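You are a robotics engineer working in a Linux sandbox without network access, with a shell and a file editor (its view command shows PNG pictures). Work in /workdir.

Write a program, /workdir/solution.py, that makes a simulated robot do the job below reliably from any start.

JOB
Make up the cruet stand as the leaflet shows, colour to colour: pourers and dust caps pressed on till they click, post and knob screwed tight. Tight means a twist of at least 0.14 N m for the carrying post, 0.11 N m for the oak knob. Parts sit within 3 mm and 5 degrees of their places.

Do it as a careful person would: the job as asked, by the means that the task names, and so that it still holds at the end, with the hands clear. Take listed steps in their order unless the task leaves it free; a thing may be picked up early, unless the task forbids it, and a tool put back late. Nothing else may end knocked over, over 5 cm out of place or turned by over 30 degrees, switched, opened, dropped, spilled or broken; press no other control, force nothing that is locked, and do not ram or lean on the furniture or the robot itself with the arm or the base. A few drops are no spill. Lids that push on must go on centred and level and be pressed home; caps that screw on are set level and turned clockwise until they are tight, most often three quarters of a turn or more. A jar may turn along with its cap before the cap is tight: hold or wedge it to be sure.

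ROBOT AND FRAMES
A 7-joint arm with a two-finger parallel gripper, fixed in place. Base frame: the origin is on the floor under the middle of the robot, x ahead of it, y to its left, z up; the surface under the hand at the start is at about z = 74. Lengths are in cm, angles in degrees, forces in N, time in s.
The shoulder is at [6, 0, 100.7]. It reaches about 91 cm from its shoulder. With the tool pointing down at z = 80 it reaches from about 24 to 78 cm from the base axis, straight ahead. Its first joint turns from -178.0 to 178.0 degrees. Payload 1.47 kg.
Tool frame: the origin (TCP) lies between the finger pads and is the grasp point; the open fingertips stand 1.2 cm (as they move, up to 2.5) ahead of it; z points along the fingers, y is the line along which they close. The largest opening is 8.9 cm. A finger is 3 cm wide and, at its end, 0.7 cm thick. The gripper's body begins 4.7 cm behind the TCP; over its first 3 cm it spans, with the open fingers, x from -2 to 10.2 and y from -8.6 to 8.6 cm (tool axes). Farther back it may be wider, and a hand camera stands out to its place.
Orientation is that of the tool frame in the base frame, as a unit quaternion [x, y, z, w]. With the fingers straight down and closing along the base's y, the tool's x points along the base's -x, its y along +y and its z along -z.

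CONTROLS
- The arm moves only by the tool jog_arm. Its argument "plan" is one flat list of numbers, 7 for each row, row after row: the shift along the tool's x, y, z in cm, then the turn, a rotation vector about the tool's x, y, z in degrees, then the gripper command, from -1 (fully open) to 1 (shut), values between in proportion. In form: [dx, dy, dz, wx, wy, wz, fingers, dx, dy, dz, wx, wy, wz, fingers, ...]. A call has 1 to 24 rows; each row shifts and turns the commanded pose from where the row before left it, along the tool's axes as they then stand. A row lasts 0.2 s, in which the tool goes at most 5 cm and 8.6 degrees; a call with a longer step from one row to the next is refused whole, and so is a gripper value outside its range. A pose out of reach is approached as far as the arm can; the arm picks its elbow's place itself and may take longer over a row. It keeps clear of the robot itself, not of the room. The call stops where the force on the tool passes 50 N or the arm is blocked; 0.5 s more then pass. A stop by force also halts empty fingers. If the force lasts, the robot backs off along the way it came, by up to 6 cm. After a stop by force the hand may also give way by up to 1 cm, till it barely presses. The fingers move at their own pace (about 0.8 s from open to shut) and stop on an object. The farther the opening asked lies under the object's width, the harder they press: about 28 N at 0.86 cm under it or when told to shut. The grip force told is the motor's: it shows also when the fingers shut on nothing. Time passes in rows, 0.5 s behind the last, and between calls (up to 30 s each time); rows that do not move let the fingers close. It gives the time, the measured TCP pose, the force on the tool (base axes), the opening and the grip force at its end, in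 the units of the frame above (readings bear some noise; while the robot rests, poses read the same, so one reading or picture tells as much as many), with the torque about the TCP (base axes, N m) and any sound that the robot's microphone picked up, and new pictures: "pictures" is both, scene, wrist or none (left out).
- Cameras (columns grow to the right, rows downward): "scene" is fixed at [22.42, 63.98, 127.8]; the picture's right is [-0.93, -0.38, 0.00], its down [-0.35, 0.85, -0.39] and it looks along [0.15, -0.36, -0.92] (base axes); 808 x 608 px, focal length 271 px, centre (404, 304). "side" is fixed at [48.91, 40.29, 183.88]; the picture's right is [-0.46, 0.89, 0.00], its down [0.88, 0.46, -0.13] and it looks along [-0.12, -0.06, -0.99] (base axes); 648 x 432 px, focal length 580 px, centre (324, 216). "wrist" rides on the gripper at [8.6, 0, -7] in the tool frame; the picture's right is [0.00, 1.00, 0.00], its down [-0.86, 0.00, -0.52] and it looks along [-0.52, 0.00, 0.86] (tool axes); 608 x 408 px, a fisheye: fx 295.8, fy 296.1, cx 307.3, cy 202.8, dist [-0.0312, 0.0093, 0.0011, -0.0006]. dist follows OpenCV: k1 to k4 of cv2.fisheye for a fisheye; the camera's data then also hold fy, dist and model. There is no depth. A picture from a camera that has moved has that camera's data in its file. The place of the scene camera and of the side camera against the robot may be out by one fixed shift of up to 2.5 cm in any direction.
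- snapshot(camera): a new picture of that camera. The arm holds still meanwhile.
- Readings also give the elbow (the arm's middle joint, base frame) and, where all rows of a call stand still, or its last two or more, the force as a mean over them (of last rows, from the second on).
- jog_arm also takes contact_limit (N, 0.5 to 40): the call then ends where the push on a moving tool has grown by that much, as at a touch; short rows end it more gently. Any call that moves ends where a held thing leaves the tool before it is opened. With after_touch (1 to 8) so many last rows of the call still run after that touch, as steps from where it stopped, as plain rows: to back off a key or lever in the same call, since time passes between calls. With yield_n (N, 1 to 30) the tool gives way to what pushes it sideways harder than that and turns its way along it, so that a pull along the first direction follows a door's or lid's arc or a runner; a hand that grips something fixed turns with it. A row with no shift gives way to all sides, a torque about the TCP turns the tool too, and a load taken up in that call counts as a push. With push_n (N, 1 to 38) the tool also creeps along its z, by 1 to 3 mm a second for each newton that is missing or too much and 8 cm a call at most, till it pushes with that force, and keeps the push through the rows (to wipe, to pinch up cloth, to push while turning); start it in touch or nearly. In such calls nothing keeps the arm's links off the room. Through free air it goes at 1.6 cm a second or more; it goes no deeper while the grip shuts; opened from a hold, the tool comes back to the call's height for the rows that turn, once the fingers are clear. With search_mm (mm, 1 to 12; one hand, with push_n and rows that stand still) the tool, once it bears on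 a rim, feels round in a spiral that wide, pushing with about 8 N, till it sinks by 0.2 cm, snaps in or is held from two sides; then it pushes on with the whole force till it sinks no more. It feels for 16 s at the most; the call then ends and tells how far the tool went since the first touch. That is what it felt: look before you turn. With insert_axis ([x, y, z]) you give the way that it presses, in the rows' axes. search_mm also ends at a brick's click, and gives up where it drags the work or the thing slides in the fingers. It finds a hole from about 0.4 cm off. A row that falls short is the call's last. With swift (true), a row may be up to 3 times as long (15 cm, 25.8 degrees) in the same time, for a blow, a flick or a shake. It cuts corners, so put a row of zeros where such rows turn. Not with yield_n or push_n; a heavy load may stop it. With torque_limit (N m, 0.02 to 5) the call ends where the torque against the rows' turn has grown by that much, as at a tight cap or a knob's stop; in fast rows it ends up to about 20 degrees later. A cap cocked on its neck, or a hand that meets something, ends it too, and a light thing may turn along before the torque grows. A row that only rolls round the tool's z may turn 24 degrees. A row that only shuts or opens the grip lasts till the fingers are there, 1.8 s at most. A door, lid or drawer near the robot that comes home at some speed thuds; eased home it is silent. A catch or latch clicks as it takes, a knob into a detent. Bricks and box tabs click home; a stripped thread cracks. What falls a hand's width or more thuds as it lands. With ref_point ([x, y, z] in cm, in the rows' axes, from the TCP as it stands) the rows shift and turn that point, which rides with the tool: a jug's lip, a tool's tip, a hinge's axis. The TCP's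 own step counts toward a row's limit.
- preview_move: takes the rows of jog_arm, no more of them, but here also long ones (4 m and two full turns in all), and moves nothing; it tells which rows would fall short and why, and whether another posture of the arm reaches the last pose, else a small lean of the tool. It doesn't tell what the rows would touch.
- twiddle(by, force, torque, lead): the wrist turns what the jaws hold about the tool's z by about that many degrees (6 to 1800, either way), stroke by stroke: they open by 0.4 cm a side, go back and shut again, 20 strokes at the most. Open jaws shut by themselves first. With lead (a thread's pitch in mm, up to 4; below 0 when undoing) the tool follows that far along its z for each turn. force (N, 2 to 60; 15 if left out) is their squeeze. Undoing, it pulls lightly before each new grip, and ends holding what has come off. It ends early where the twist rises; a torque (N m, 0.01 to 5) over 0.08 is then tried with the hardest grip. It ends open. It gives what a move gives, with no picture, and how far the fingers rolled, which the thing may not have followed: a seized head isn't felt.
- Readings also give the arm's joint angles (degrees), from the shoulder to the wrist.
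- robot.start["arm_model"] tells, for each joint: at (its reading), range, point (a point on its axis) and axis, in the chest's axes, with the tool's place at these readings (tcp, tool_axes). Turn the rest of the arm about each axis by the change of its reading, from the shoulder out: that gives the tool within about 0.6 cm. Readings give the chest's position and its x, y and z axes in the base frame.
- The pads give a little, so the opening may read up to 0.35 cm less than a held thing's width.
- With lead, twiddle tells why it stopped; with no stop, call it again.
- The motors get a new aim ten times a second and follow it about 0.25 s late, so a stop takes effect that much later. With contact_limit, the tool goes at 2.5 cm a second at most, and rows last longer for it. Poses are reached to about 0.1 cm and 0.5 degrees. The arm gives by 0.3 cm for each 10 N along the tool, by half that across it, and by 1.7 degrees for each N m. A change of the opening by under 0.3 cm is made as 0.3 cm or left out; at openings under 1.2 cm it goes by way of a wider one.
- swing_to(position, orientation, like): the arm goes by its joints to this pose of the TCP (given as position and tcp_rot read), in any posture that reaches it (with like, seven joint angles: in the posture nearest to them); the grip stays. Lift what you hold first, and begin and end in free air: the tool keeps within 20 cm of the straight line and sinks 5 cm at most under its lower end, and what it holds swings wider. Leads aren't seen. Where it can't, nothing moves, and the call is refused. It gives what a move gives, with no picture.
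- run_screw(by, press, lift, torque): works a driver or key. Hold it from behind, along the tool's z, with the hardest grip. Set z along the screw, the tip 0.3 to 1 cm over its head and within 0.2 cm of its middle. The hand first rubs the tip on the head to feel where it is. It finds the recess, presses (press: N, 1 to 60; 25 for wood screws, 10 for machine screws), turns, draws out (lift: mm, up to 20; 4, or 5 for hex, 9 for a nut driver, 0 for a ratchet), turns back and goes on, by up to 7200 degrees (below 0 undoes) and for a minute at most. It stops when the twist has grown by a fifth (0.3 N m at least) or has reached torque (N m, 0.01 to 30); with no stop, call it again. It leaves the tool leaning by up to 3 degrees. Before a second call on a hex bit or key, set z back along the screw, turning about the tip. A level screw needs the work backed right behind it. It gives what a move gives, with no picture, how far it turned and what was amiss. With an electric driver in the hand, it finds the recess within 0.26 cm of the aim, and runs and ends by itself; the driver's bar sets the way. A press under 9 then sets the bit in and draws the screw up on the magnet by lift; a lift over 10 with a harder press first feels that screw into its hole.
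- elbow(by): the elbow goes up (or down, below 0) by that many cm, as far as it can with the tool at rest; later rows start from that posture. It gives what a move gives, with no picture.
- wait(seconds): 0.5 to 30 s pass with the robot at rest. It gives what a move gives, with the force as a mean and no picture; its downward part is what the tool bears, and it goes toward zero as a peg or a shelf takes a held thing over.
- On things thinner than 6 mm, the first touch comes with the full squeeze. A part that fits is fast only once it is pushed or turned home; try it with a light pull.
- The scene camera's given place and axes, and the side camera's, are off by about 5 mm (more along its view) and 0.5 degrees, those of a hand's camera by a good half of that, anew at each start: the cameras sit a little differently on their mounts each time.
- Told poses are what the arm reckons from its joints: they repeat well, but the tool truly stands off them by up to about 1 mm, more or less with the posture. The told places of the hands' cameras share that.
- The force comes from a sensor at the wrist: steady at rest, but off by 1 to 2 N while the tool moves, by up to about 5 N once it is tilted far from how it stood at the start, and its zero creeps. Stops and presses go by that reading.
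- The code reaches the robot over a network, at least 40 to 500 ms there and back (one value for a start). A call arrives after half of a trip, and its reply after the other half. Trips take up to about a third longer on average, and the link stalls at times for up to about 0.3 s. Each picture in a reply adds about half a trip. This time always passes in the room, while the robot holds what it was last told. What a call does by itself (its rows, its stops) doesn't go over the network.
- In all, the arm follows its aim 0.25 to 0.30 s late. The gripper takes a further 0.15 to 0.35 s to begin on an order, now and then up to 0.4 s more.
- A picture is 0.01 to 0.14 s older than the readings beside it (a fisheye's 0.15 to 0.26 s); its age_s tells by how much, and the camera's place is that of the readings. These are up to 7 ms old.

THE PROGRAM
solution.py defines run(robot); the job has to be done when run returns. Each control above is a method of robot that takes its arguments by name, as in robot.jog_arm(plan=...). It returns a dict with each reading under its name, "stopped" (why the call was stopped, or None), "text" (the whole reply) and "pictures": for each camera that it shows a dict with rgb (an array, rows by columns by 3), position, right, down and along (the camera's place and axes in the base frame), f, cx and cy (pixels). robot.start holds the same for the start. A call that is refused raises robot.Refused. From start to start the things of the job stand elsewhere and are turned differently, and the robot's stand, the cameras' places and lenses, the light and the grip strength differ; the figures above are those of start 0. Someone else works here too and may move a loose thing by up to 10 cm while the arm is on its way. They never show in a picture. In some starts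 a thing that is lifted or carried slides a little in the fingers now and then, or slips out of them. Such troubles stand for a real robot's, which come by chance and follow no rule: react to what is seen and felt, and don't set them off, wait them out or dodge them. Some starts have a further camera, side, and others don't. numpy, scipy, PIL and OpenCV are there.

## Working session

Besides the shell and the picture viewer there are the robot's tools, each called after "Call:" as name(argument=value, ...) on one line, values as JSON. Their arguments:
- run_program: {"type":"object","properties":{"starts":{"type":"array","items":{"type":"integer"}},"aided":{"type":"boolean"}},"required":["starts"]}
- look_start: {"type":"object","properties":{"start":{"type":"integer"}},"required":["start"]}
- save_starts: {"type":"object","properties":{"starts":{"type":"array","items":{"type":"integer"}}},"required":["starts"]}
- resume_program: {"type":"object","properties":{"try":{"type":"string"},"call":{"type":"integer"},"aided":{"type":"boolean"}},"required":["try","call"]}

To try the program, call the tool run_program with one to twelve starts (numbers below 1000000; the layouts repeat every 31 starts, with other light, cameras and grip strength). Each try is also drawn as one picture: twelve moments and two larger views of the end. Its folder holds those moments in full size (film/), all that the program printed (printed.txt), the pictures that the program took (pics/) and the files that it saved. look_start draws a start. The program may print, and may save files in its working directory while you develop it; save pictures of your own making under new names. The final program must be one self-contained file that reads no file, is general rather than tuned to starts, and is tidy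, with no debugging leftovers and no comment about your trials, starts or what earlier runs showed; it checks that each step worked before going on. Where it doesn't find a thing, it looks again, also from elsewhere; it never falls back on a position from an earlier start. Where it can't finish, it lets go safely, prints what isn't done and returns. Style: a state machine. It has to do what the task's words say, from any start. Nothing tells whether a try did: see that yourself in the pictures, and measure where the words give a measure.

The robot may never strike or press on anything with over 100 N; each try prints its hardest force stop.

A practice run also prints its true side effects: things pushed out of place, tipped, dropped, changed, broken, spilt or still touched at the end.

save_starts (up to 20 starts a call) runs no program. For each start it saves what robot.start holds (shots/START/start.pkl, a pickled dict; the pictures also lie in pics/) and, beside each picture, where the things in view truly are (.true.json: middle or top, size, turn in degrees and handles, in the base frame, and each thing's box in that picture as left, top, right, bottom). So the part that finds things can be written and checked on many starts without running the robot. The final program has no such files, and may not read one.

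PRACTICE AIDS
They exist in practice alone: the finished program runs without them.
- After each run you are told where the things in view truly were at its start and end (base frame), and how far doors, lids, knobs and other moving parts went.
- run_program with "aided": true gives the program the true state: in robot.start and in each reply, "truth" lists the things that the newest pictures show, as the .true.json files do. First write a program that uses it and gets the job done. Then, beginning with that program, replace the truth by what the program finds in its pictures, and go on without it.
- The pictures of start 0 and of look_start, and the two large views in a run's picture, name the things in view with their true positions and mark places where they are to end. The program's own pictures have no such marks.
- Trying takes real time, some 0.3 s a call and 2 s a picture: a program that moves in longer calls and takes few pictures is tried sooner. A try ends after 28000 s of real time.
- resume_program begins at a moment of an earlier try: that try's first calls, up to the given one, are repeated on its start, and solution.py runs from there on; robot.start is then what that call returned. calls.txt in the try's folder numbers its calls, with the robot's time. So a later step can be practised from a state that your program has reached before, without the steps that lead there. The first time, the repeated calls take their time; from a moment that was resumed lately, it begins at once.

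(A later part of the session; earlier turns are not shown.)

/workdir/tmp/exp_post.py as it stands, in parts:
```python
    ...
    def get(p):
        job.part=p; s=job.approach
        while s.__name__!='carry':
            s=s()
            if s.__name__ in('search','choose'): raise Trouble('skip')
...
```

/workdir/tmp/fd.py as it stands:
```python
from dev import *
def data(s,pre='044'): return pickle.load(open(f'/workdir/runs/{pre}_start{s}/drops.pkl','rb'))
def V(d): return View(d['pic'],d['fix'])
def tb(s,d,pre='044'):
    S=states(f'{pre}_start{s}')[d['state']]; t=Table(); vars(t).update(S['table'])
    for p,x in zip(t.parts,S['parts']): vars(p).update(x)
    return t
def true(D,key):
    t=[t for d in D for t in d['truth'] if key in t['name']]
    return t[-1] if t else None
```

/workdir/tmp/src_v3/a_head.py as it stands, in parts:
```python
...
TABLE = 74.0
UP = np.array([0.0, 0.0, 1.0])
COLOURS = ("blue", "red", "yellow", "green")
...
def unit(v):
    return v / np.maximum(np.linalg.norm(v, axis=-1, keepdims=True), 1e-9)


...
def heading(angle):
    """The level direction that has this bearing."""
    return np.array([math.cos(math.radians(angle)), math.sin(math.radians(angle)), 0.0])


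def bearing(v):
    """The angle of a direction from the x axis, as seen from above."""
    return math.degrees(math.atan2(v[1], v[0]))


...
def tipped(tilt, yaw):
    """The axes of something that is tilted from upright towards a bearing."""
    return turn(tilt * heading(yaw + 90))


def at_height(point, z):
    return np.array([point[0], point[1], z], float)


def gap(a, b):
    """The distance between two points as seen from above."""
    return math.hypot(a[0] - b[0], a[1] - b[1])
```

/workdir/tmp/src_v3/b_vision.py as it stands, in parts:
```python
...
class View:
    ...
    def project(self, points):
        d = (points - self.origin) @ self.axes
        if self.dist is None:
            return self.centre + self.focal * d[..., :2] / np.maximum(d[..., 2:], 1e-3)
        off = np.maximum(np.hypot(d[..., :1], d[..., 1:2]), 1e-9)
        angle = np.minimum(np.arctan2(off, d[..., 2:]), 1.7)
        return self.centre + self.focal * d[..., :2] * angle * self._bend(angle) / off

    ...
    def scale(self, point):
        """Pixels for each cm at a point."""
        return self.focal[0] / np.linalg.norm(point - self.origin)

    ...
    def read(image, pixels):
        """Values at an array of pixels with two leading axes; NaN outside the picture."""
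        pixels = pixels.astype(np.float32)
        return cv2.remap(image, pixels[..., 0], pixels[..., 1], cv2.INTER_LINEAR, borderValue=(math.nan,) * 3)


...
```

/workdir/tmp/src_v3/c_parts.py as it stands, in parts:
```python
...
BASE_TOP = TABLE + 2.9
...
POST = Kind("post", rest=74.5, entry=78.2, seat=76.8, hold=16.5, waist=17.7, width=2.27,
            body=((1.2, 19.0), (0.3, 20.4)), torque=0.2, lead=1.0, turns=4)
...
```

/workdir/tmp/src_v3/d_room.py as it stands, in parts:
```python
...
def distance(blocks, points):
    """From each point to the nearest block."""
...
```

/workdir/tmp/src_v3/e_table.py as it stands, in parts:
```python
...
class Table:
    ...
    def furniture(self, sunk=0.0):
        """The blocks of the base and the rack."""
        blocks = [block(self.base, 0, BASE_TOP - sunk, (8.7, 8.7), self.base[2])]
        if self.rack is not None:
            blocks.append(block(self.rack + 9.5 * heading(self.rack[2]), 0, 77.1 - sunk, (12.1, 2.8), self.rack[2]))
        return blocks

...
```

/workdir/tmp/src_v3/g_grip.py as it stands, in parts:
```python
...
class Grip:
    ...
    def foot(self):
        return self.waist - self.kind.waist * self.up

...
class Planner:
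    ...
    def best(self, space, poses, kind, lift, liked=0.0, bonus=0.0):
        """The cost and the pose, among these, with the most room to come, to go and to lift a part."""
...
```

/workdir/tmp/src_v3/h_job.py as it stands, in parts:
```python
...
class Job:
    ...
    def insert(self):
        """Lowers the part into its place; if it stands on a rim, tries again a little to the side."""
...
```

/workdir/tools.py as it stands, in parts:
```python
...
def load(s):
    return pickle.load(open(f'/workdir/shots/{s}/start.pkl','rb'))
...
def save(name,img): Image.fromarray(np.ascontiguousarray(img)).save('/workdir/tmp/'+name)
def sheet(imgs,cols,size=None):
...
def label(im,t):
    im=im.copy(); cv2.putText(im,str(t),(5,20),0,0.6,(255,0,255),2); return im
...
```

View /workdir/tmp/a.png

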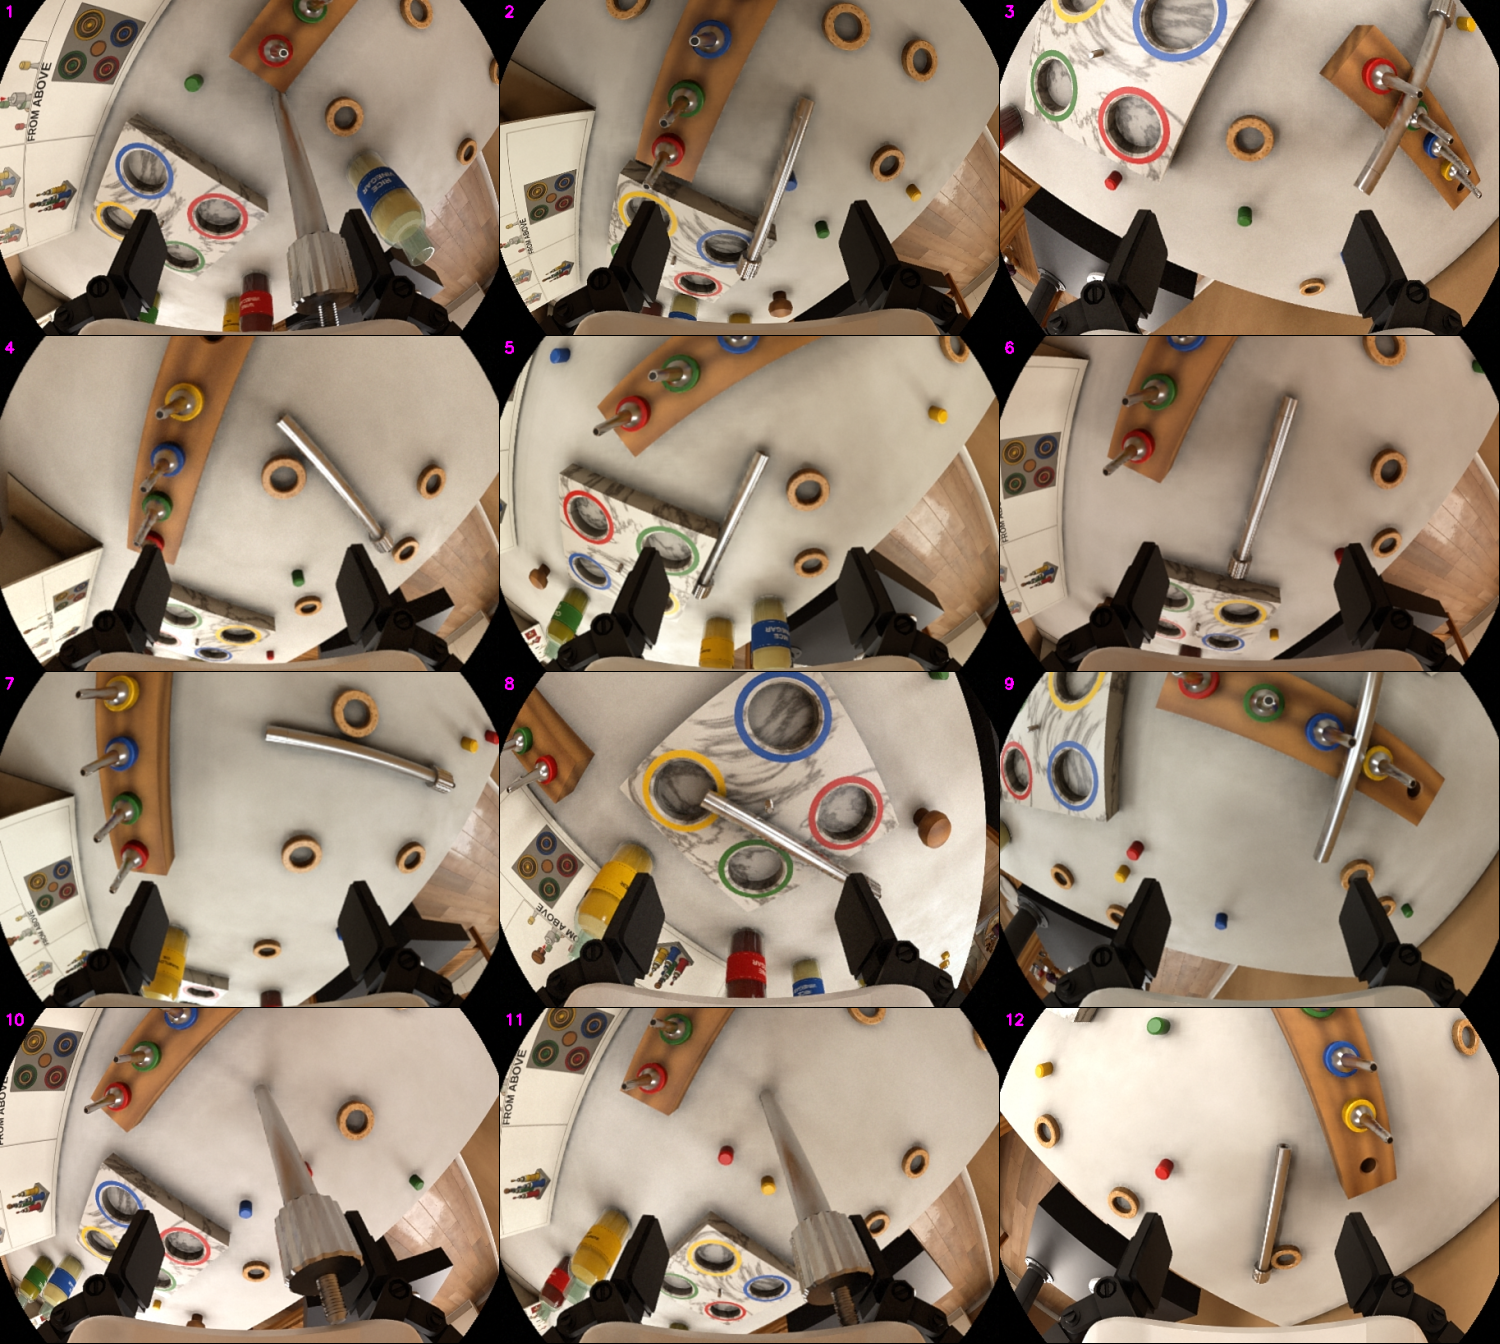

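```bash
cd /workdir && cat > tmp/sp.py <<'E'
import sys; sys.path.insert(0,'/workdir/tmp')
from fd import *
import time
# stations along the post: height, half width, weight
ST=np.array([(-1.0,0.6,-1),(-0.15,0.6,-1),*[(h,0.6,1) for h in (0.4,2.5,4.5,6.5,8.5,10.5,12.5,14.2,15.8)],(16.8,1.15,1),(17.7,1.15,1),(18.6,1.15,1),(19.2,1.15,-1),(21,0.6,-1)])
EPS=0.035
def grain(view,blur):
    grey=view.rgb.mean(2)
    slope=cv2.Sobel(grey,-1,1,0,scale=0.125)+1j*cv2.Sobel(grey,-1,0,1,scale=0.125)
    g=slope**2/(abs(slope)**2+EPS**2)
    return cv2.GaussianBlur(np.float32(np.dstack([g.real,g.imag])),(0,0),blur)
def score(views,grains,foot,up,each=False):
    h,r,w=ST.T
    off=np.column_stack([-r-0.6,-r,0*r,r,r+0.6]); W=np.column_stack([-0.75*(w>0),w,w,w,-0.75*(w>0)])
    pts=foot[:,None]+h[:,None]*up[:,None]; tot=[]
    for view,g in zip(views,grains):
        px=view.project(pts); n=unit(np.gradient(px,axis=1))[...,::-1]*[1,-1]
        sc=view.focal[0]/np.linalg.norm(pts-view.origin,axis=2)
        q=px[:,:,None]+(sc[...,None]*off)[...,None]*n[:,:,None]
        v=np.nan_to_num(view.read(g,q.reshape(len(foot),-1,2))).reshape(q.shape)
        al=v[...,0]*(n[...,:1]**2-n[...,1:]**2)+v[...,1]*2*n[...,:1]*n[...,1:]
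        tot.append((al*W).sum((1,2))/36)
    return np.array(tot) if each else np.mean(tot,0)
def spot_post(views,near,seed=0,N=60000):
    rng=np.random.default_rng(seed); L=POST.length
    yaw=rng.uniform(0,2*np.pi,N); up=np.stack([np.cos(yaw),np.sin(yaw),0*yaw],1)
    mid=at_height(near,TABLE)+rng.uniform(-16,16,(N,3))*[1,1,0]
    ends=mid[:,None]+np.array([-L/2,L/2])[:,None]*up[:,None]
    ends[...,2]+=np.maximum(rng.uniform(-5,8,(N,2)),0.9)
    k=N//10; ends[:k]=mid[:k,None]+np.array([0,L])[:,None]*UP
    for gen,step in enumerate(np.geomspace(0.6,0.06,14)):
        up=unit(ends[:,1]-ends[:,0]); foot=ends.mean(1)-L/2*up
        G=[grain(v,max(0.7,0.5*step*v.scale(near))) for v in views]
        s=np.concatenate([score(views,G,foot[i:i+10000],up[i:i+10000]) for i in range(0,len(foot),10000)])
        keep=np.argsort(-s)[:int(300*step)+10]; best=foot[keep[0]],up[keep[0]],s[keep[0]]
        n=5000; i=keep[np.arange(n)%len(keep)]
        f,u=foot[i],up[i]
        ends=np.stack([f,f+L*u],1)
        new=ends+rng.normal(0,step,(n,2,3))*rng.uniform(0,1,(n,1,1))+(rng.normal(0,6*step,(n,1))*u)[:,None]
        flip=(rng.random(n)<0.2)&(abs(u[:,2])<0.7); new[flip]=new[flip,::-1]+1.4*-u[flip,None]
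        new[:len(keep)]=ends[:len(keep)]; ends=new
    return (*best,score(views,G,best[0][None],best[1][None],True)[:,0])
def draw(view,foot,up,size=330):
    im=np.clip(view.rgb*200,0,255).astype(np.uint8); pts=foot+np.array([0,8,16.4,19,20.4])[:,None]*up
    q=view.project(pts); c=(q.max(0)+q.min(0))/2; h=(q.max(0)-q.min(0)).max()/2+25; k=size/2/h
    M=np.array([[k,0,size/2-k*c[0]],[0,k,size/2-k*c[1]]]); im=cv2.warpAffine(im,M,(size,size),flags=cv2.INTER_CUBIC)
    for j,p in enumerate(q): cv2.circle(im,tuple(np.round(p*k+M[:,2]).astype(int)),2,(255,0,255) if j else (0,255,0),-1)
    return im
if __name__=='__main__':
    from multiprocessing import Pool
    def job(s):
        cv2.setNumThreads(1); D=data(s); t=true(D,'post'); out=[]
        for tag in ('post close','post round'):
            vs=[V(d) for d in D if d['tag']==tag]; t0=time.time()
            near=np.array(t['centre'])+[6,-5,0]
            f,u,sc,each=spot_post(vs,near)
            out.append((f'{s} {tag} err {(f+10.2*u-t["centre"]).round(2)} tilt {np.degrees(np.arccos(u[2])):.1f}/{t["tilt"]} score {sc:.2f} {each.round(2)} {time.time()-t0:.0f}s',draw(vs[each.argmax()],f,u,250)))
        return out
    with Pool(4) as P: R=sum(P.map(job,range(1,13)),[])
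    for r in R: print(r[0])
    save('a.png',sheet([label(r[1],r[0][:12]) for r in R],6))
E
nproc; ./p tmp/sp.py
```

```text
2
1 post close err [-0.16  0.15  0.36] tilt 86.8/86 score 0.58 [0.48 0.66 0.57 0.6 ] 12s
1 post round err [-0.14  0.1   0.55] tilt 85.6/86 score 0.44 [0.48 0.12 0.34 0.46 0.62 0.63] 16s
2 post close err [0.08 0.01 0.2 ] tilt 79.2/78 score 0.46 [0.4  0.5  0.53 0.42] 12s
2 post round err [-0.38  0.07 -0.1 ] tilt 83.1/78 score 0.45 [0.43 0.35 0.4  0.41 0.57 0.58] 16s
3 post close err [-0.11 -0.11  0.37] tilt 107.2/108 score 0.45 [0.48 0.57 0.45 0.3 ] 13s
3 post round err [-0.02 -0.08  0.23] tilt 108.9/108 score 0.37 [0.36 0.36 0.25 0.48 0.38 0.36] 16s
4 post close err [-0.13  0.02  0.33] tilt 89.9/88 score 0.42 [0.42 0.41 0.44 0.41] 12s
4 post round err [1.33 0.97 0.94] tilt 93.2/88 score 0.35 [0.37 0.23 0.31 0.39 0.36 0.47] 16s
5 post close err [-0.08  0.1   0.32] tilt 89.5/88 score 0.42 [0.29 0.46 0.55 0.39] 12s
5 post round err [-0.11  0.09  0.69] tilt 86.9/88 score 0.45 [0.45 0.47 0.49 0.46 0.49 0.3 ] 17s
6 post close err [-0.31  0.1   0.53] tilt 90.3/88 score 0.40 [0.26 0.5  0.47 0.37] 12s
6 post round err [-0.15  0.12  0.69] tilt 87.1/88 score 0.38 [0.39 0.1  0.49 0.3  0.47 0.51] 17s
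7 post close err [-0.32 -0.19  0.35] tilt 90.4/88 score 0.49 [0.4  0.5  0.53 0.53] 12s
7 post round err [1.14 0.26 0.29] tilt 93.1/88 score 0.43 [0.43 0.02 0.48 0.56 0.51 0.55] 18s
8 post close err [-0.12 -0.33 -0.64] tilt 84.5/90 score 0.43 [0.34 0.43 0.56 0.38] 12s
8 post round err [-0.08 -0.12  0.22] tilt 92.0/90 score 0.51 [0.6  0.32 0.44 0.62 0.48 0.59] 17s
9 post close err [0.08 0.2  0.36] tilt 91.5/90 score 0.63 [0.6  0.79 0.61 0.54] 13s
9 post round err [0.11 0.05 0.15] tilt 89.7/90 score 0.39 [0.64 0.25 0.49 0.28 0.21 0.44] 17s
10 post close err [0.02 0.03 0.03] tilt 90.2/88 score 0.39 [0.41 0.38 0.4  0.37] 13s
10 post round err [ 0.1  -0.03  0.38] tilt 87.3/88 score 0.41 [0.45 0.35 0.44 0.48 0.35 0.36] 16s
11 post close err [0.07 0.01 0.2 ] tilt 92.1/88 score 0.37 [0.36 0.43 0.38 0.34] 13s
11 post round err [0.1  0.11 0.27] tilt 89.2/88 score 0.34 [0.22 0.04 0.38 0.38 0.5  0.49] 16s
12 post close err [ 0.03 -0.29  0.54] tilt 88.8/88 score 0.49 [0.37 0.46 0.58 0.57] 13s
12 post round err [13.59 12.87 -0.75] tilt 93.4/88 score 0.30 [0.35 0.3  0.33 0.42 0.17 0.22] 15s
```

```bash
cd /workdir && cat > tmp/sp2.py <<'E'
from sp import *
GRAV=float(os.environ.get('GRAV',0.05))
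def spot_post(views,near,blocks,seed=0,N=50000):
    rng=np.random.default_rng(seed); L=POST.length
    yaw=rng.uniform(0,2*np.pi,N); up=np.stack([np.cos(yaw),np.sin(yaw),0*yaw],1)
    mid=at_height(near,TABLE)+rng.uniform(-16,16,(N,3))*[1,1,0]
    ends=mid[:,None]+np.array([-L/2,L/2])[:,None]*up[:,None]
    ends[...,2]+=np.maximum(rng.uniform(-5,8,(N,2)),0.0)
    k=N//10; ends[:k]=mid[:k,None]+np.array([0,L])[:,None]*UP
    hs=np.linspace(0,19,20); rs=np.where(hs>16.4,1.15,0.6)
    for gen,step in enumerate(np.geomspace(0.6,0.06,14)):
        up=unit(ends[:,1]-ends[:,0]); up[up[:,2]>0.9]=UP; foot=ends.mean(1)-L/2*up
        pts=foot[:,None]+hs[:,None]*up[:,None]
        floor=np.where(distance(blocks,pts*[1,1,0])>0,TABLE,77.0)
        air=(pts[...,2]-floor-rs).min(1)
        air[up[:,2]==1]=np.minimum(foot[:,2]-TABLE,0)[up[:,2]==1]
        foot[:,2]-=np.minimum(air,0)
        G=[grain(v,max(0.7,0.5*step*v.scale(near))) for v in views]
        s=np.concatenate([score(views,G,foot[i:i+10000],up[i:i+10000]) for i in range(0,len(foot),10000)])
        # resting: the middle as low as it goes
        s2=s-GRAV*min(1,0.1/step)**2*(foot[:,2]+L/2*up[:,2]*(up[:,2]<1)-TABLE)
        keep=np.argsort(-s2)[:int(300*step)+10]; best=foot[keep[0]],up[keep[0]],s[keep[0]]
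        n=4000; i=keep[np.arange(n)%len(keep)]
        f,u=foot[i],up[i]
        ends=np.stack([f,f+L*u],1)
        new=ends+rng.normal(0,step,(n,2,3))*rng.uniform(0,1,(n,1,1))*[1,1,2]+(rng.normal(0,6*step,(n,1))*u)[:,None]
        flip=(rng.random(n)<0.2)&(abs(u[:,2])<0.7); new[flip]=new[flip,::-1]+1.4*-u[flip,None]
        new[:len(keep)]=ends[:len(keep)]; ends=new
    return (*best,score(views,G,best[0][None],best[1][None],True)[:,0])
if __name__=='__main__':
    from multiprocessing import Pool
    def job(s):
        cv2.setNumThreads(1); D=data(s); t=true(D,'post'); out=[]; T=tb(s,D[0])
        for tag in sys.argv[1:]:
            vs=[V(d) for d in D if d['tag']==tag.strip('-')]; t0=time.time()
            near=np.array(t['centre'])+[6,-5,0]
            if tag[0]=='-': near=at_height(T.base+12*unit(at_height(T.base-near,0)),74) if gap(T.base,near)>15 else at_height(T.rack+24*heading(T.rack[2]),74)
            if tag=='post near': near=D[0]['drop']
            f,u,sc,each=spot_post(vs,near,T.furniture())
            out.append((f'{s} {tag} err {(f+10.2*u-t["centre"]).round(2)} tilt {np.degrees(np.arccos(u[2])):.1f}/{t["tilt"]} score {sc:.2f} {each.round(2)} {time.time()-t0:.0f}s',draw(vs[each.argmax()],f,u,250)))
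        return out
    with Pool(2) as P: R=sum(P.map(job,range(1,13)),[])
    for r in R: print(r[0])
    save('a.png',sheet([label(r[1],r[0][:12]) for r in R],6))
E
GRAV=0.1 ./p tmp/sp2.py 'post close' '-post round'
```

```text
1 post close err [-0.16  0.15  0.35] tilt 86.6/86 score 0.58 [0.48 0.66 0.57 0.6 ] 5s
1 -post round err [-0.    0.23  0.1 ] tilt 84.5/86 score 0.42 [0.47 0.12 0.33 0.45 0.59 0.59] 7s
2 post close err [0.07 0.01 0.16] tilt 79.1/78 score 0.46 [0.4  0.49 0.53 0.42] 5s
2 -post round err [-9.53 20.19 -1.76] tilt 88.2/78 score 0.29 [0.39 0.38 0.32 0.   0.34 0.31] 7s
3 post close err [-0.15 -0.11  0.16] tilt 109.3/108 score 0.46 [0.48 0.6  0.43 0.31] 5s
3 -post round err [-3.03 21.45 -2.97] tilt 88.1/108 score 0.22 [0.31 0.17 0.14 0.22 0.17 0.29] 7s
4 post close err [-0.13  0.03  0.3 ] tilt 90.0/88 score 0.42 [0.42 0.4  0.44 0.4 ] 5s
4 -post round err [-7.79 38.61  0.04] tilt 88.3/88 score 0.27 [0.33 0.29 0.26 0.   0.35 0.36] 6s
5 post close err [-0.13  0.1   0.24] tilt 89.9/88 score 0.42 [0.29 0.45 0.57 0.37] 4s
5 -post round err [ 6.15 28.83  0.03] tilt 88.1/88 score 0.28 [0.4  0.37 0.36 0.   0.22 0.35] 5s
6 post close err [-0.62  0.    0.23] tilt 87.1/88 score 0.38 [0.17 0.48 0.5  0.37] 5s
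6 -post round err [-22.21   8.7    2.33] tilt 95.1/88 score 0.24 [0.22 0.15 0.18 0.26 0.31 0.33] 7s
7 post close err [-0.31 -0.2   0.33] tilt 90.5/88 score 0.49 [0.4  0.49 0.53 0.52] 5s
7 -post round err [21.   47.97  0.03] tilt 88.1/88 score 0.22 [0.25 0.2  0.21 0.26 0.17 0.25] 6s
8 post close err [-0.09 -0.13  0.25] tilt 92.0/90 score 0.47 [0.43 0.45 0.6  0.41] 4s
8 -post round err [28.26 10.19 -2.57] tilt 88.2/90 score 0.20 [0.19 0.19 0.3  0.   0.24 0.29] 7s
9 post close err [0.09 0.19 0.31] tilt 91.3/90 score 0.63 [0.61 0.78 0.61 0.53] 5s
9 -post round err [-26.26   6.87  -2.97] tilt 88.2/90 score 0.23 [0.27 0.19 0.3  0.   0.31 0.29] 7s
10 post close err [0.07 0.05 0.13] tilt 89.0/88 score 0.38 [0.4  0.41 0.4  0.31] 5s
10 -post round err [ 3.64 27.65  0.03] tilt 88.2/88 score 0.22 [0.28 0.24 0.21 0.   0.34 0.27] 7s
11 post close err [-0.1  -0.22  0.05] tilt 88.0/88 score 0.36 [0.42 0.31 0.34 0.36] 6s
11 -post round err [ 8.55 18.83  0.03] tilt 88.2/88 score 0.23 [0.22 0.23 0.21 0.34 0.26 0.14] 7s
12 post close err [ 0.06 -0.23  0.23] tilt 89.8/88 score 0.49 [0.41 0.41 0.53 0.59] 5s
12 -post round err [ 0.42 39.93  9.3 ] tilt 0.0/88 score 0.17 [0.36 0.2  0.13 0.05 0.1  0.16] 7s
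```

View /workdir/tmp/a.png

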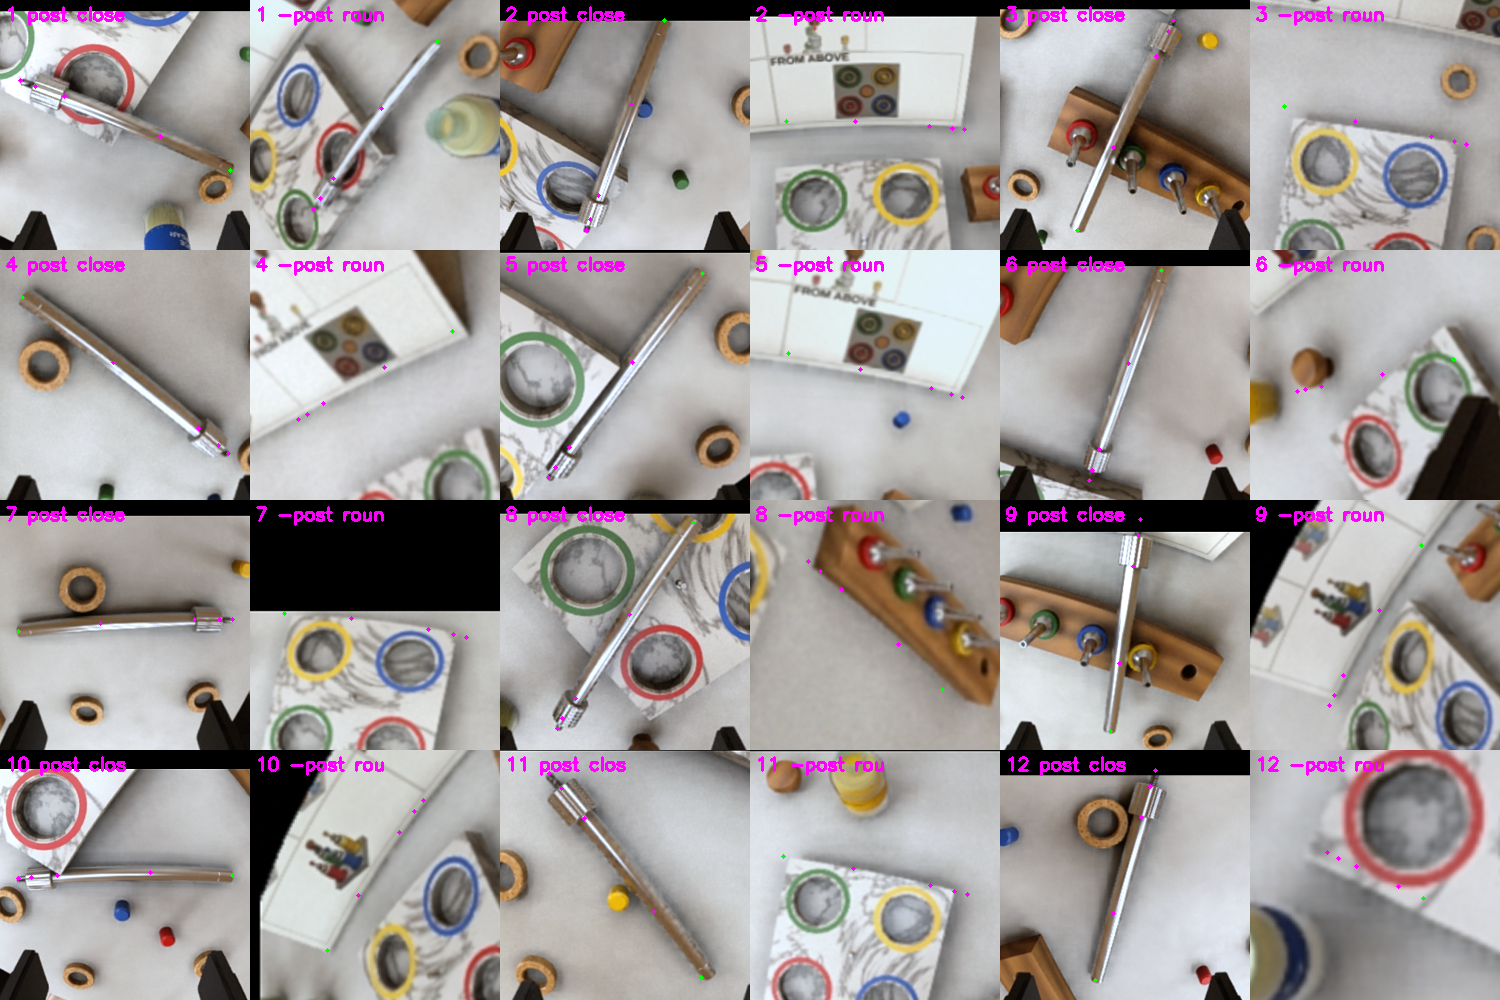

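```bash
cd /workdir && cat > tmp/sp3.py <<'E'
import sp
from sp import *
from scipy.optimize import minimize
import sp2
if not os.path.exists('tmp/posts.pkl'):
    R={}
    for s in range(1,13):
        D=data(s); t=true(D,'post'); T=tb(s,D[0]); vs=[V(d) for d in D if d['tag']=='post close']
        f,u,_,_=sp2.spot_post(vs,np.array(t['centre']),T.furniture())
        tl=t['tilt'] if t['tilt']!=88 else 88.2
        u=tipped(tl,bearing(u))[:,2]; c=np.array(t['centre']); c[2]+=0.04*(tl==88.2); R[s]=(c-10.2*u,u)
    pickle.dump(R,open('tmp/posts.pkl','wb'))
R=pickle.load(open('tmp/posts.pkl','rb'))
ims=[]
for s in (4,7,9,10,12,3):
    f,u=R[s]; D=data(s)
    for v in [V(d) for d in D if d['tag']=='post close'][:3]:
        h=np.arange(-2,22.5,0.05); pts=f+h[:,None]*u; n=unit(np.cross(u,pts-v.origin))
        P=pts[None]+np.arange(-2,2,0.05)[:,None,None]*n[None]
        im=np.clip(np.nan_to_num(v.read(v.rgb,v.project(P)))*200,0,255).astype(np.uint8)
        for r in (-0.6,0.6): im[int(round((r+2)/0.05)),::6]=(255,0,255)
        for hh in (0,16.4,19,20.4): im[::5,int(round((hh+2)/0.05))]=(0,255,0)
        ims.append(im)
save('a.png',sheet(ims,3))
E
./p tmp/sp3.py
```

```text
(no output)
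```

View /workdir/tmp/a.png

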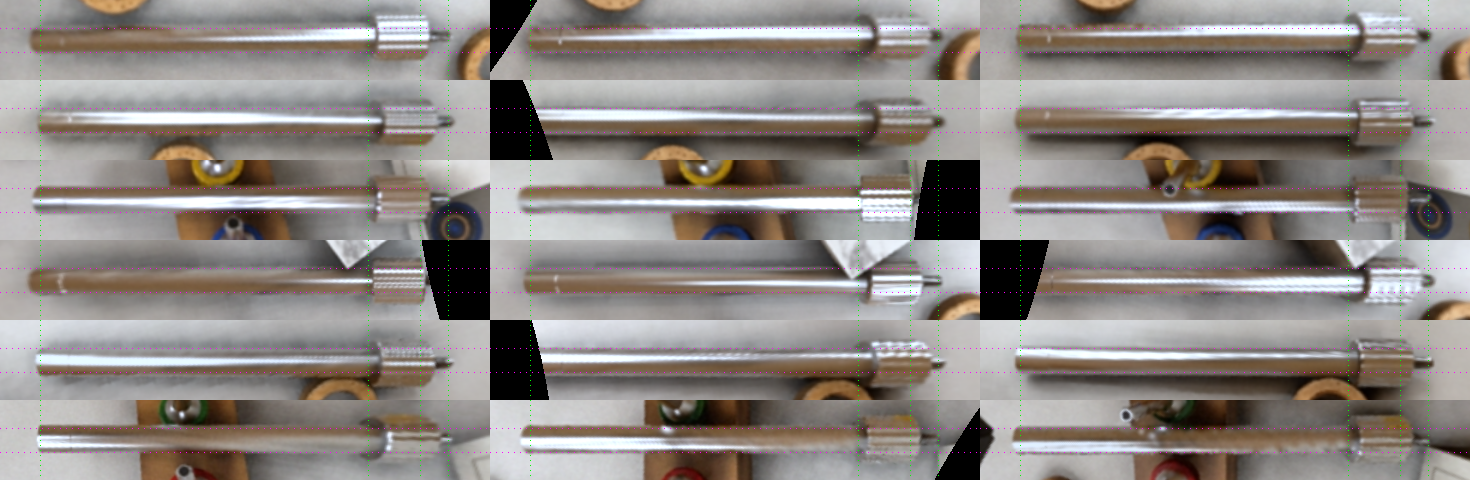

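```bash
cd /workdir && cat > tmp/sp4.py <<'E'
import sys; sys.path.insert(0,'/workdir/tmp')
from fd import *
from sp import draw
import time
E=lambda k,d: float(os.environ.get(k,d))
GRAV,EPS,OUT,WO,BL=E('GRAV',0.1),E('EPS',0.035),E('OUT',0.6),E('WO',0.75),E('BL',0.7)
STATIONS=np.array([(-1,0.65,-1),(-0.1,0.65,-1),*((h,0.65,1) for h in np.linspace(0.5,16,9)),(17.3,1.15,1),(18,1.15,1),(18.8,1.15,1),(19.3,1.15,-1),(21,0.65,-1)])
def streaks(view,feet,ups,blur):
    grey=view.rgb.mean(2)
    slope=cv2.Sobel(grey,-1,1,0)+1j*cv2.Sobel(grey,-1,0,1)
    grain=slope**2/(abs(slope)**2+(8*EPS)**2)
    grain=cv2.GaussianBlur(np.float32(np.dstack([grain.real,grain.imag])),(0,0),max(BL,blur*view.scale(feet[0])))
    h,r,w=STATIONS.T
    off=np.column_stack([-r-OUT,-r,0*r,r,r+OUT]); W=np.column_stack([-WO*(w>0),w,E('WC',1)*w,w,-WO*(w>0)])
    pts=feet[:,None]+h[:,None]*ups[:,None]
    px=view.project(pts); n=unit(np.gradient(px,axis=1))[...,::-1]*[1,-1]
    sc=view.focal[0]/np.linalg.norm(pts-view.origin,axis=2)
    q=px[:,:,None]+(sc[...,None]*off)[...,None]*n[:,:,None]
    v=np.nan_to_num(view.read(grain,q.reshape(len(feet),-1,2))).reshape(q.shape)
    al=v[...,0]*(n[...,:1]**2-n[...,1:]**2)+v[...,1]*2*n[...,:1]*n[...,1:]
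    return (al*W).sum((1,2))/36
def spot_post(views,near,blocks,seed=0,N=30000):
    rng=np.random.default_rng(seed); L=POST.length; h,r,w=STATIONS[2:-2].T
    yaw=rng.uniform(0,2*np.pi,N); ups=np.stack([np.cos(yaw),np.sin(yaw),rng.normal(0,0.12,N)],1); ups[::8]=UP
    mid=at_height(near,TABLE)+rng.uniform(-15,15,(N,3))*[1,1,0]
    for step in np.geomspace(0.6,0.05,16):
        ups=np.where(ups[:,2:]>0.85,UP,unit(ups))
        feet=mid-L/2*ups
        pts=feet[:,None]+h[:,None]*ups[:,None]
        floor=np.where(distance(blocks,pts*[1,1,0])>0,TABLE,BASE_TOP)
        air=np.where(ups[:,2]<1,(pts[...,2]-floor-r).min(1),feet[:,2]-TABLE)
        feet[:,2]-=np.minimum(air,0); mid=feet+L/2*ups
        s=np.mean([streaks(v,feet,ups,0.5*step) for v in views],0)
        s2=s-GRAV*(0.05/step)*np.where(ups[:,2]<1,mid[:,2]-TABLE,0)
        keep=np.argsort(-s2)[:int(300*step)]; best=feet[keep[0]],ups[keep[0]],s[keep[0]]
        i=np.resize(keep,3000); wob=step*rng.normal(size=(3,3000,3))*np.linspace(0,1,3000)[:,None]
        mid=mid[i]+wob[0]*[1,1,2]+6*wob[1,:,:1]*ups[i]; ups=ups[i]+wob[2]*[1,1,2]/L*2
        flip=(rng.random(3000)<0.2)&(ups[:,2]<0.8); flip[:len(keep)]=False
        mid[flip]-=1.2*ups[flip]; ups[flip]*=-1
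    return best
if __name__=='__main__':
    from multiprocessing import Pool
    R=pickle.load(open('tmp/posts.pkl','rb'))
    def job(s):
        cv2.setNumThreads(1); D=data(s); t=true(D,'post'); out=[]; T=tb(s,D[0])
        for tag in sys.argv[1:]:
            vs=[V(d) for d in D if d['tag']==tag.strip('-')]; t0=time.time()
            near=np.array(t['centre'])+[6,-5,0]
            if tag[0]=='-': near=at_height(T.base+12*unit(at_height(T.base-near,0)),74) if gap(T.base,near)>15 else at_height(T.rack+24*heading(T.rack[2]),74)
            f,u,sc=spot_post(vs,near,T.furniture()); F,U=R[s]; a=unit(U*[1,1,0]); A=np.array([a,np.cross(UP,a),UP])
            out.append((s,tag,*A@(f-F),*A@(f+18*u-F-18*U),sc,time.time()-t0))
        return out
    with Pool(2) as P: O=sum(P.map(job,range(1,13)),[])
    for tag in sys.argv[1:]:
        X=np.array([o[2:] for o in O if o[1]==tag])
        if E('V',0): print(X.round(2))
        print(tag,'med abs',np.median(abs(X),0).round(2),'max',abs(X).max(0).round(2),'min score',X[:,6].min().round(2))
E
V=1 ./p tmp/sp4.py 'post close'; for o in "GRAV=0.2" "EPS=0.02" "EPS=0.06" "WC=0" "OUT=0.4" "WO=0.4"; do echo $o; env $o ./p tmp/sp4.py 'post close'; done
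```

```text
[[-0.01 -0.1   0.25 -0.01 -0.13  0.15  0.53  3.36]
 [-0.27  0.05  0.1  -0.22  0.04 -0.12  0.44  3.39]
 [ 0.13 -0.05  0.49 -0.06 -0.12 -0.07  0.46  4.45]
 [ 0.07 -0.    0.57  0.08 -0.12  0.01  0.43  4.16]
 [ 0.07  0.01  0.43  0.07 -0.3   0.32  0.42  3.62]
 [ 0.1  -0.21  0.59  0.1  -0.17  0.27  0.4   4.26]
 [ 0.16  0.11  0.48  0.17  0.12  0.2   0.49  3.35]
 [-0.21  0.22  0.21 -0.21  0.12  0.08  0.43  3.34]
 [-0.08 -0.03  0.22 -0.08 -0.14  0.26  0.63  4.05]
 [ 0.02 -0.17  0.42  0.03  0.06 -0.03  0.39  4.09]
 [-0.   -0.08  0.61  0.01 -0.08  0.06  0.39  3.72]
 [-0.07  0.09  0.41 -0.06  0.18 -0.01  0.49  3.79]]
post close med abs [0.08 0.09 0.43 0.07 0.12 0.1  0.43 3.75] max [0.27 0.22 0.61 0.22 0.3  0.32 0.63 4.45] min score 0.39
GRAV=0.2
post close med abs [0.07 0.08 0.23 0.08 0.14 0.09 0.42 4.19] max [19.39  0.39  6.41  1.86 18.38  0.32  0.62  4.73] min score 0.31
EPS=0.02
post close med abs [0.11 0.13 0.41 0.09 0.13 0.17 0.51 4.37] max [0.31 0.56 0.76 0.34 0.66 0.95 0.73 4.55] min score 0.45
EPS=0.06
post close med abs [0.06 0.07 0.44 0.07 0.12 0.15 0.35 4.35] max [0.32 0.2  0.58 0.27 0.3  0.34 0.5  4.46] min score 0.29
WC=0
post close med abs [0.13 0.23 0.19 0.15 0.17 0.12 0.26 4.47] max [19.43  0.97  6.42  2.13 18.31  0.46  0.39  4.71] min score 0.19
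OUT=0.4
post close med abs [0.08 0.07 0.4  0.08 0.13 0.13 0.45 4.03] max [0.26 0.16 0.62 0.23 0.3  0.33 0.62 4.46] min score 0.4
WO=0.4
post close med abs [0.08 0.09 0.41 0.07 0.13 0.11 0.46 4.19] max [0.27 0.22 0.6  0.22 0.3  0.34 0.61 4.49] min score 0.42
```

```bash
cd /workdir && sed -i 's/^    px=view.project(pts); n=/    pts=pts+E("RAISE",0)*UP; px=view.project(pts); n=/' tmp/sp4.py && for o in "RAISE=0.35 GRAV=0.05" "RAISE=0.35 GRAV=0.1" "RAISE=0.45 GRAV=0.05" "RAISE=0.45 GRAV=0.0"; do echo $o; env $o V=1 WO=0.5 OUT=0.5 ./p tmp/sp4.py 'post close'; done
```

```text
RAISE=0.35 GRAV=0.05
[[-0.09 -0.12 -0.19 -0.12 -0.19  0.17  0.52  3.86]
 [-0.05  0.06  0.1  -0.   -0.01 -0.14  0.43  3.94]
 [-0.01 -0.01 -0.07 -0.01 -0.15 -0.09  0.46  3.93]
 [-0.01 -0.03  0.12 -0.01 -0.07 -0.02  0.46  3.76]
 [ 0.07  0.    0.13  0.07 -0.29 -0.02  0.45  3.77]
 [ 0.05 -0.19  0.22  0.06 -0.18 -0.02  0.43  3.52]
 [ 0.09  0.09  0.03  0.09  0.14 -0.01  0.52  3.86]
 [-0.02  0.01  0.17 -0.02  0.07 -0.01  0.45  3.82]
 [-0.06 -0.06  0.01 -0.06 -0.13 -0.11  0.62  3.68]
 [ 0.02 -0.15  0.05  0.01 -0.08  0.32  0.41  4.01]
 [ 0.02 -0.1   0.32  0.02 -0.14 -0.03  0.4   3.78]
 [-0.12  0.1   0.02 -0.12  0.18 -0.01  0.5   3.81]]
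post close med abs [0.05 0.08 0.11 0.04 0.14 0.02 0.46 3.82] max [0.12 0.19 0.32 0.12 0.29 0.32 0.62 4.01] min score 0.4
RAISE=0.35 GRAV=0.1
[[-0.12 -0.12 -0.26 -0.16 -0.18  0.17  0.51  4.06]
 [-0.05  0.05  0.09 -0.01 -0.   -0.14  0.43  4.52]
 [-0.01 -0.01 -0.11 -0.01 -0.15 -0.09  0.46  4.49]
 [-0.02 -0.02  0.1  -0.02 -0.08 -0.01  0.46  4.39]
 [ 0.07  0.01  0.11  0.07 -0.3  -0.02  0.45  3.99]
 [ 0.04 -0.19  0.19  0.05 -0.19 -0.02  0.43  3.91]
 [ 0.09  0.1   0.03  0.09  0.14 -0.01  0.52  3.89]
 [-0.02  0.    0.15 -0.02  0.08  0.    0.45  3.83]
 [-0.05 -0.07 -0.01 -0.05 -0.13 -0.13  0.61  4.49]
 [-0.06 -0.15  0.02 -0.06 -0.07 -0.01  0.41  4.39]
 [-0.   -0.05  0.16  0.   -0.14 -0.02  0.4   4.15]
 [-0.12  0.11  0.02 -0.11  0.18 -0.01  0.5   3.66]]
post close med abs [0.05 0.06 0.1  0.05 0.14 0.02 0.46 4.1 ] max [0.12 0.19 0.26 0.16 0.3  0.17 0.61 4.52] min score 0.4
RAISE=0.45 GRAV=0.05
[[-0.1  -0.1  -0.3  -0.14 -0.22  0.17  0.51  4.33]
 [-0.05  0.07  0.   -0.03 -0.05 -0.13  0.41  2.77]
 [ 0.03 -0.01 -0.27  0.08 -0.16 -0.1   0.46  4.18]
 [ 0.02 -0.    0.02  0.02 -0.1  -0.01  0.46  2.8 ]
 [-0.01 -0.03  0.02 -0.01 -0.29 -0.01  0.45  3.39]
 [ 0.05 -0.17  0.08  0.05 -0.2  -0.02  0.43  2.57]
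 [ 0.13  0.1   0.02  0.13  0.13 -0.01  0.51  3.43]
 [-0.04 -0.01  0.05 -0.04  0.11  0.05  0.45  2.54]
 [-0.06 -0.06 -0.08 -0.06 -0.13 -0.22  0.62  2.49]
 [ 0.05 -0.15  0.01  0.04 -0.09  0.18  0.41  3.2 ]
 [-0.29  0.53  0.02 -0.32  0.11  0.53  0.41  2.52]
 [ 0.01  0.08  0.03  0.01  0.23 -0.01  0.5   3.28]]
post close med abs [0.05 0.08 0.03 0.05 0.13 0.07 0.45 3.  ] max [0.29 0.53 0.3  0.32 0.29 0.53 0.62 4.33] min score 0.41
RAISE=0.45 GRAV=0.0
[[-0.11 -0.1  -0.24 -0.14 -0.22  0.17  0.51  3.4 ]
 [-0.05  0.06  0.03 -0.02 -0.04 -0.13  0.41  4.65]
 [-0.   -0.   -0.2   0.05 -0.19 -0.02  0.46  4.29]
 [ 0.03  0.    0.02  0.03 -0.1   0.02  0.46  4.39]
 [-0.01 -0.03  0.02 -0.01 -0.29 -0.01  0.45  3.84]
 [ 0.05 -0.18  0.11  0.06 -0.2  -0.02  0.43  4.23]
 [ 0.13  0.11  0.02  0.13  0.14 -0.01  0.51  4.3 ]
 [ 0.47 -0.09  1.89  0.3   0.11 -0.58  0.45  4.21]
 [-0.06 -0.05 -0.06 -0.06 -0.14 -0.22  0.62  4.33]
 [ 0.05 -0.15  0.01  0.04 -0.08  0.2   0.41  4.39]
 [-0.3   0.54  0.03 -0.33  0.11  0.55  0.41  4.21]
 [ 0.11  0.2   0.16  0.11  0.1  -0.02  0.5   4.32]]
post close med abs [0.06 0.1  0.04 0.06 0.12 0.08 0.45 4.29] max [0.47 0.54 1.89 0.33 0.29 0.58 0.62 4.65] min score 0.41
```

```bash
cd /workdir && cat > tmp/cr.py <<'E'
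import sys; sys.path.insert(0,'/workdir/tmp')
from fd import *
NAMES={'green':'olive','blue':'rice','red':'wine','yellow':'sunflower'}
CASES=[]
for s in range(1,13):
    D=data(s)
    for c in COLOURS:
        sub=[d for d in D if d['tag']==f'{c} close']
        if sub: CASES.append((s,c,true(sub,NAMES[c]),[V(d) for d in sub],D))
E
./p - <<'E'
import sys; sys.path.insert(0,'tmp')
from cr import *
ims=[]
for s,c,t,vs,D in CASES:
    if t['tilt']==90:
        v=vs[1]; q=v.project(np.array(t['centre'])).round().astype(int); im=np.clip(v.rgb*200,0,255).astype(np.uint8)
        im=cv2.getRectSubPix(im,(230,230),(float(q[0]),float(q[1]))); ims.append(label(im,f'{s} {c}'))
save('a.png',sheet(ims,6,(250,250)))
E
```

```text
(no output)
```

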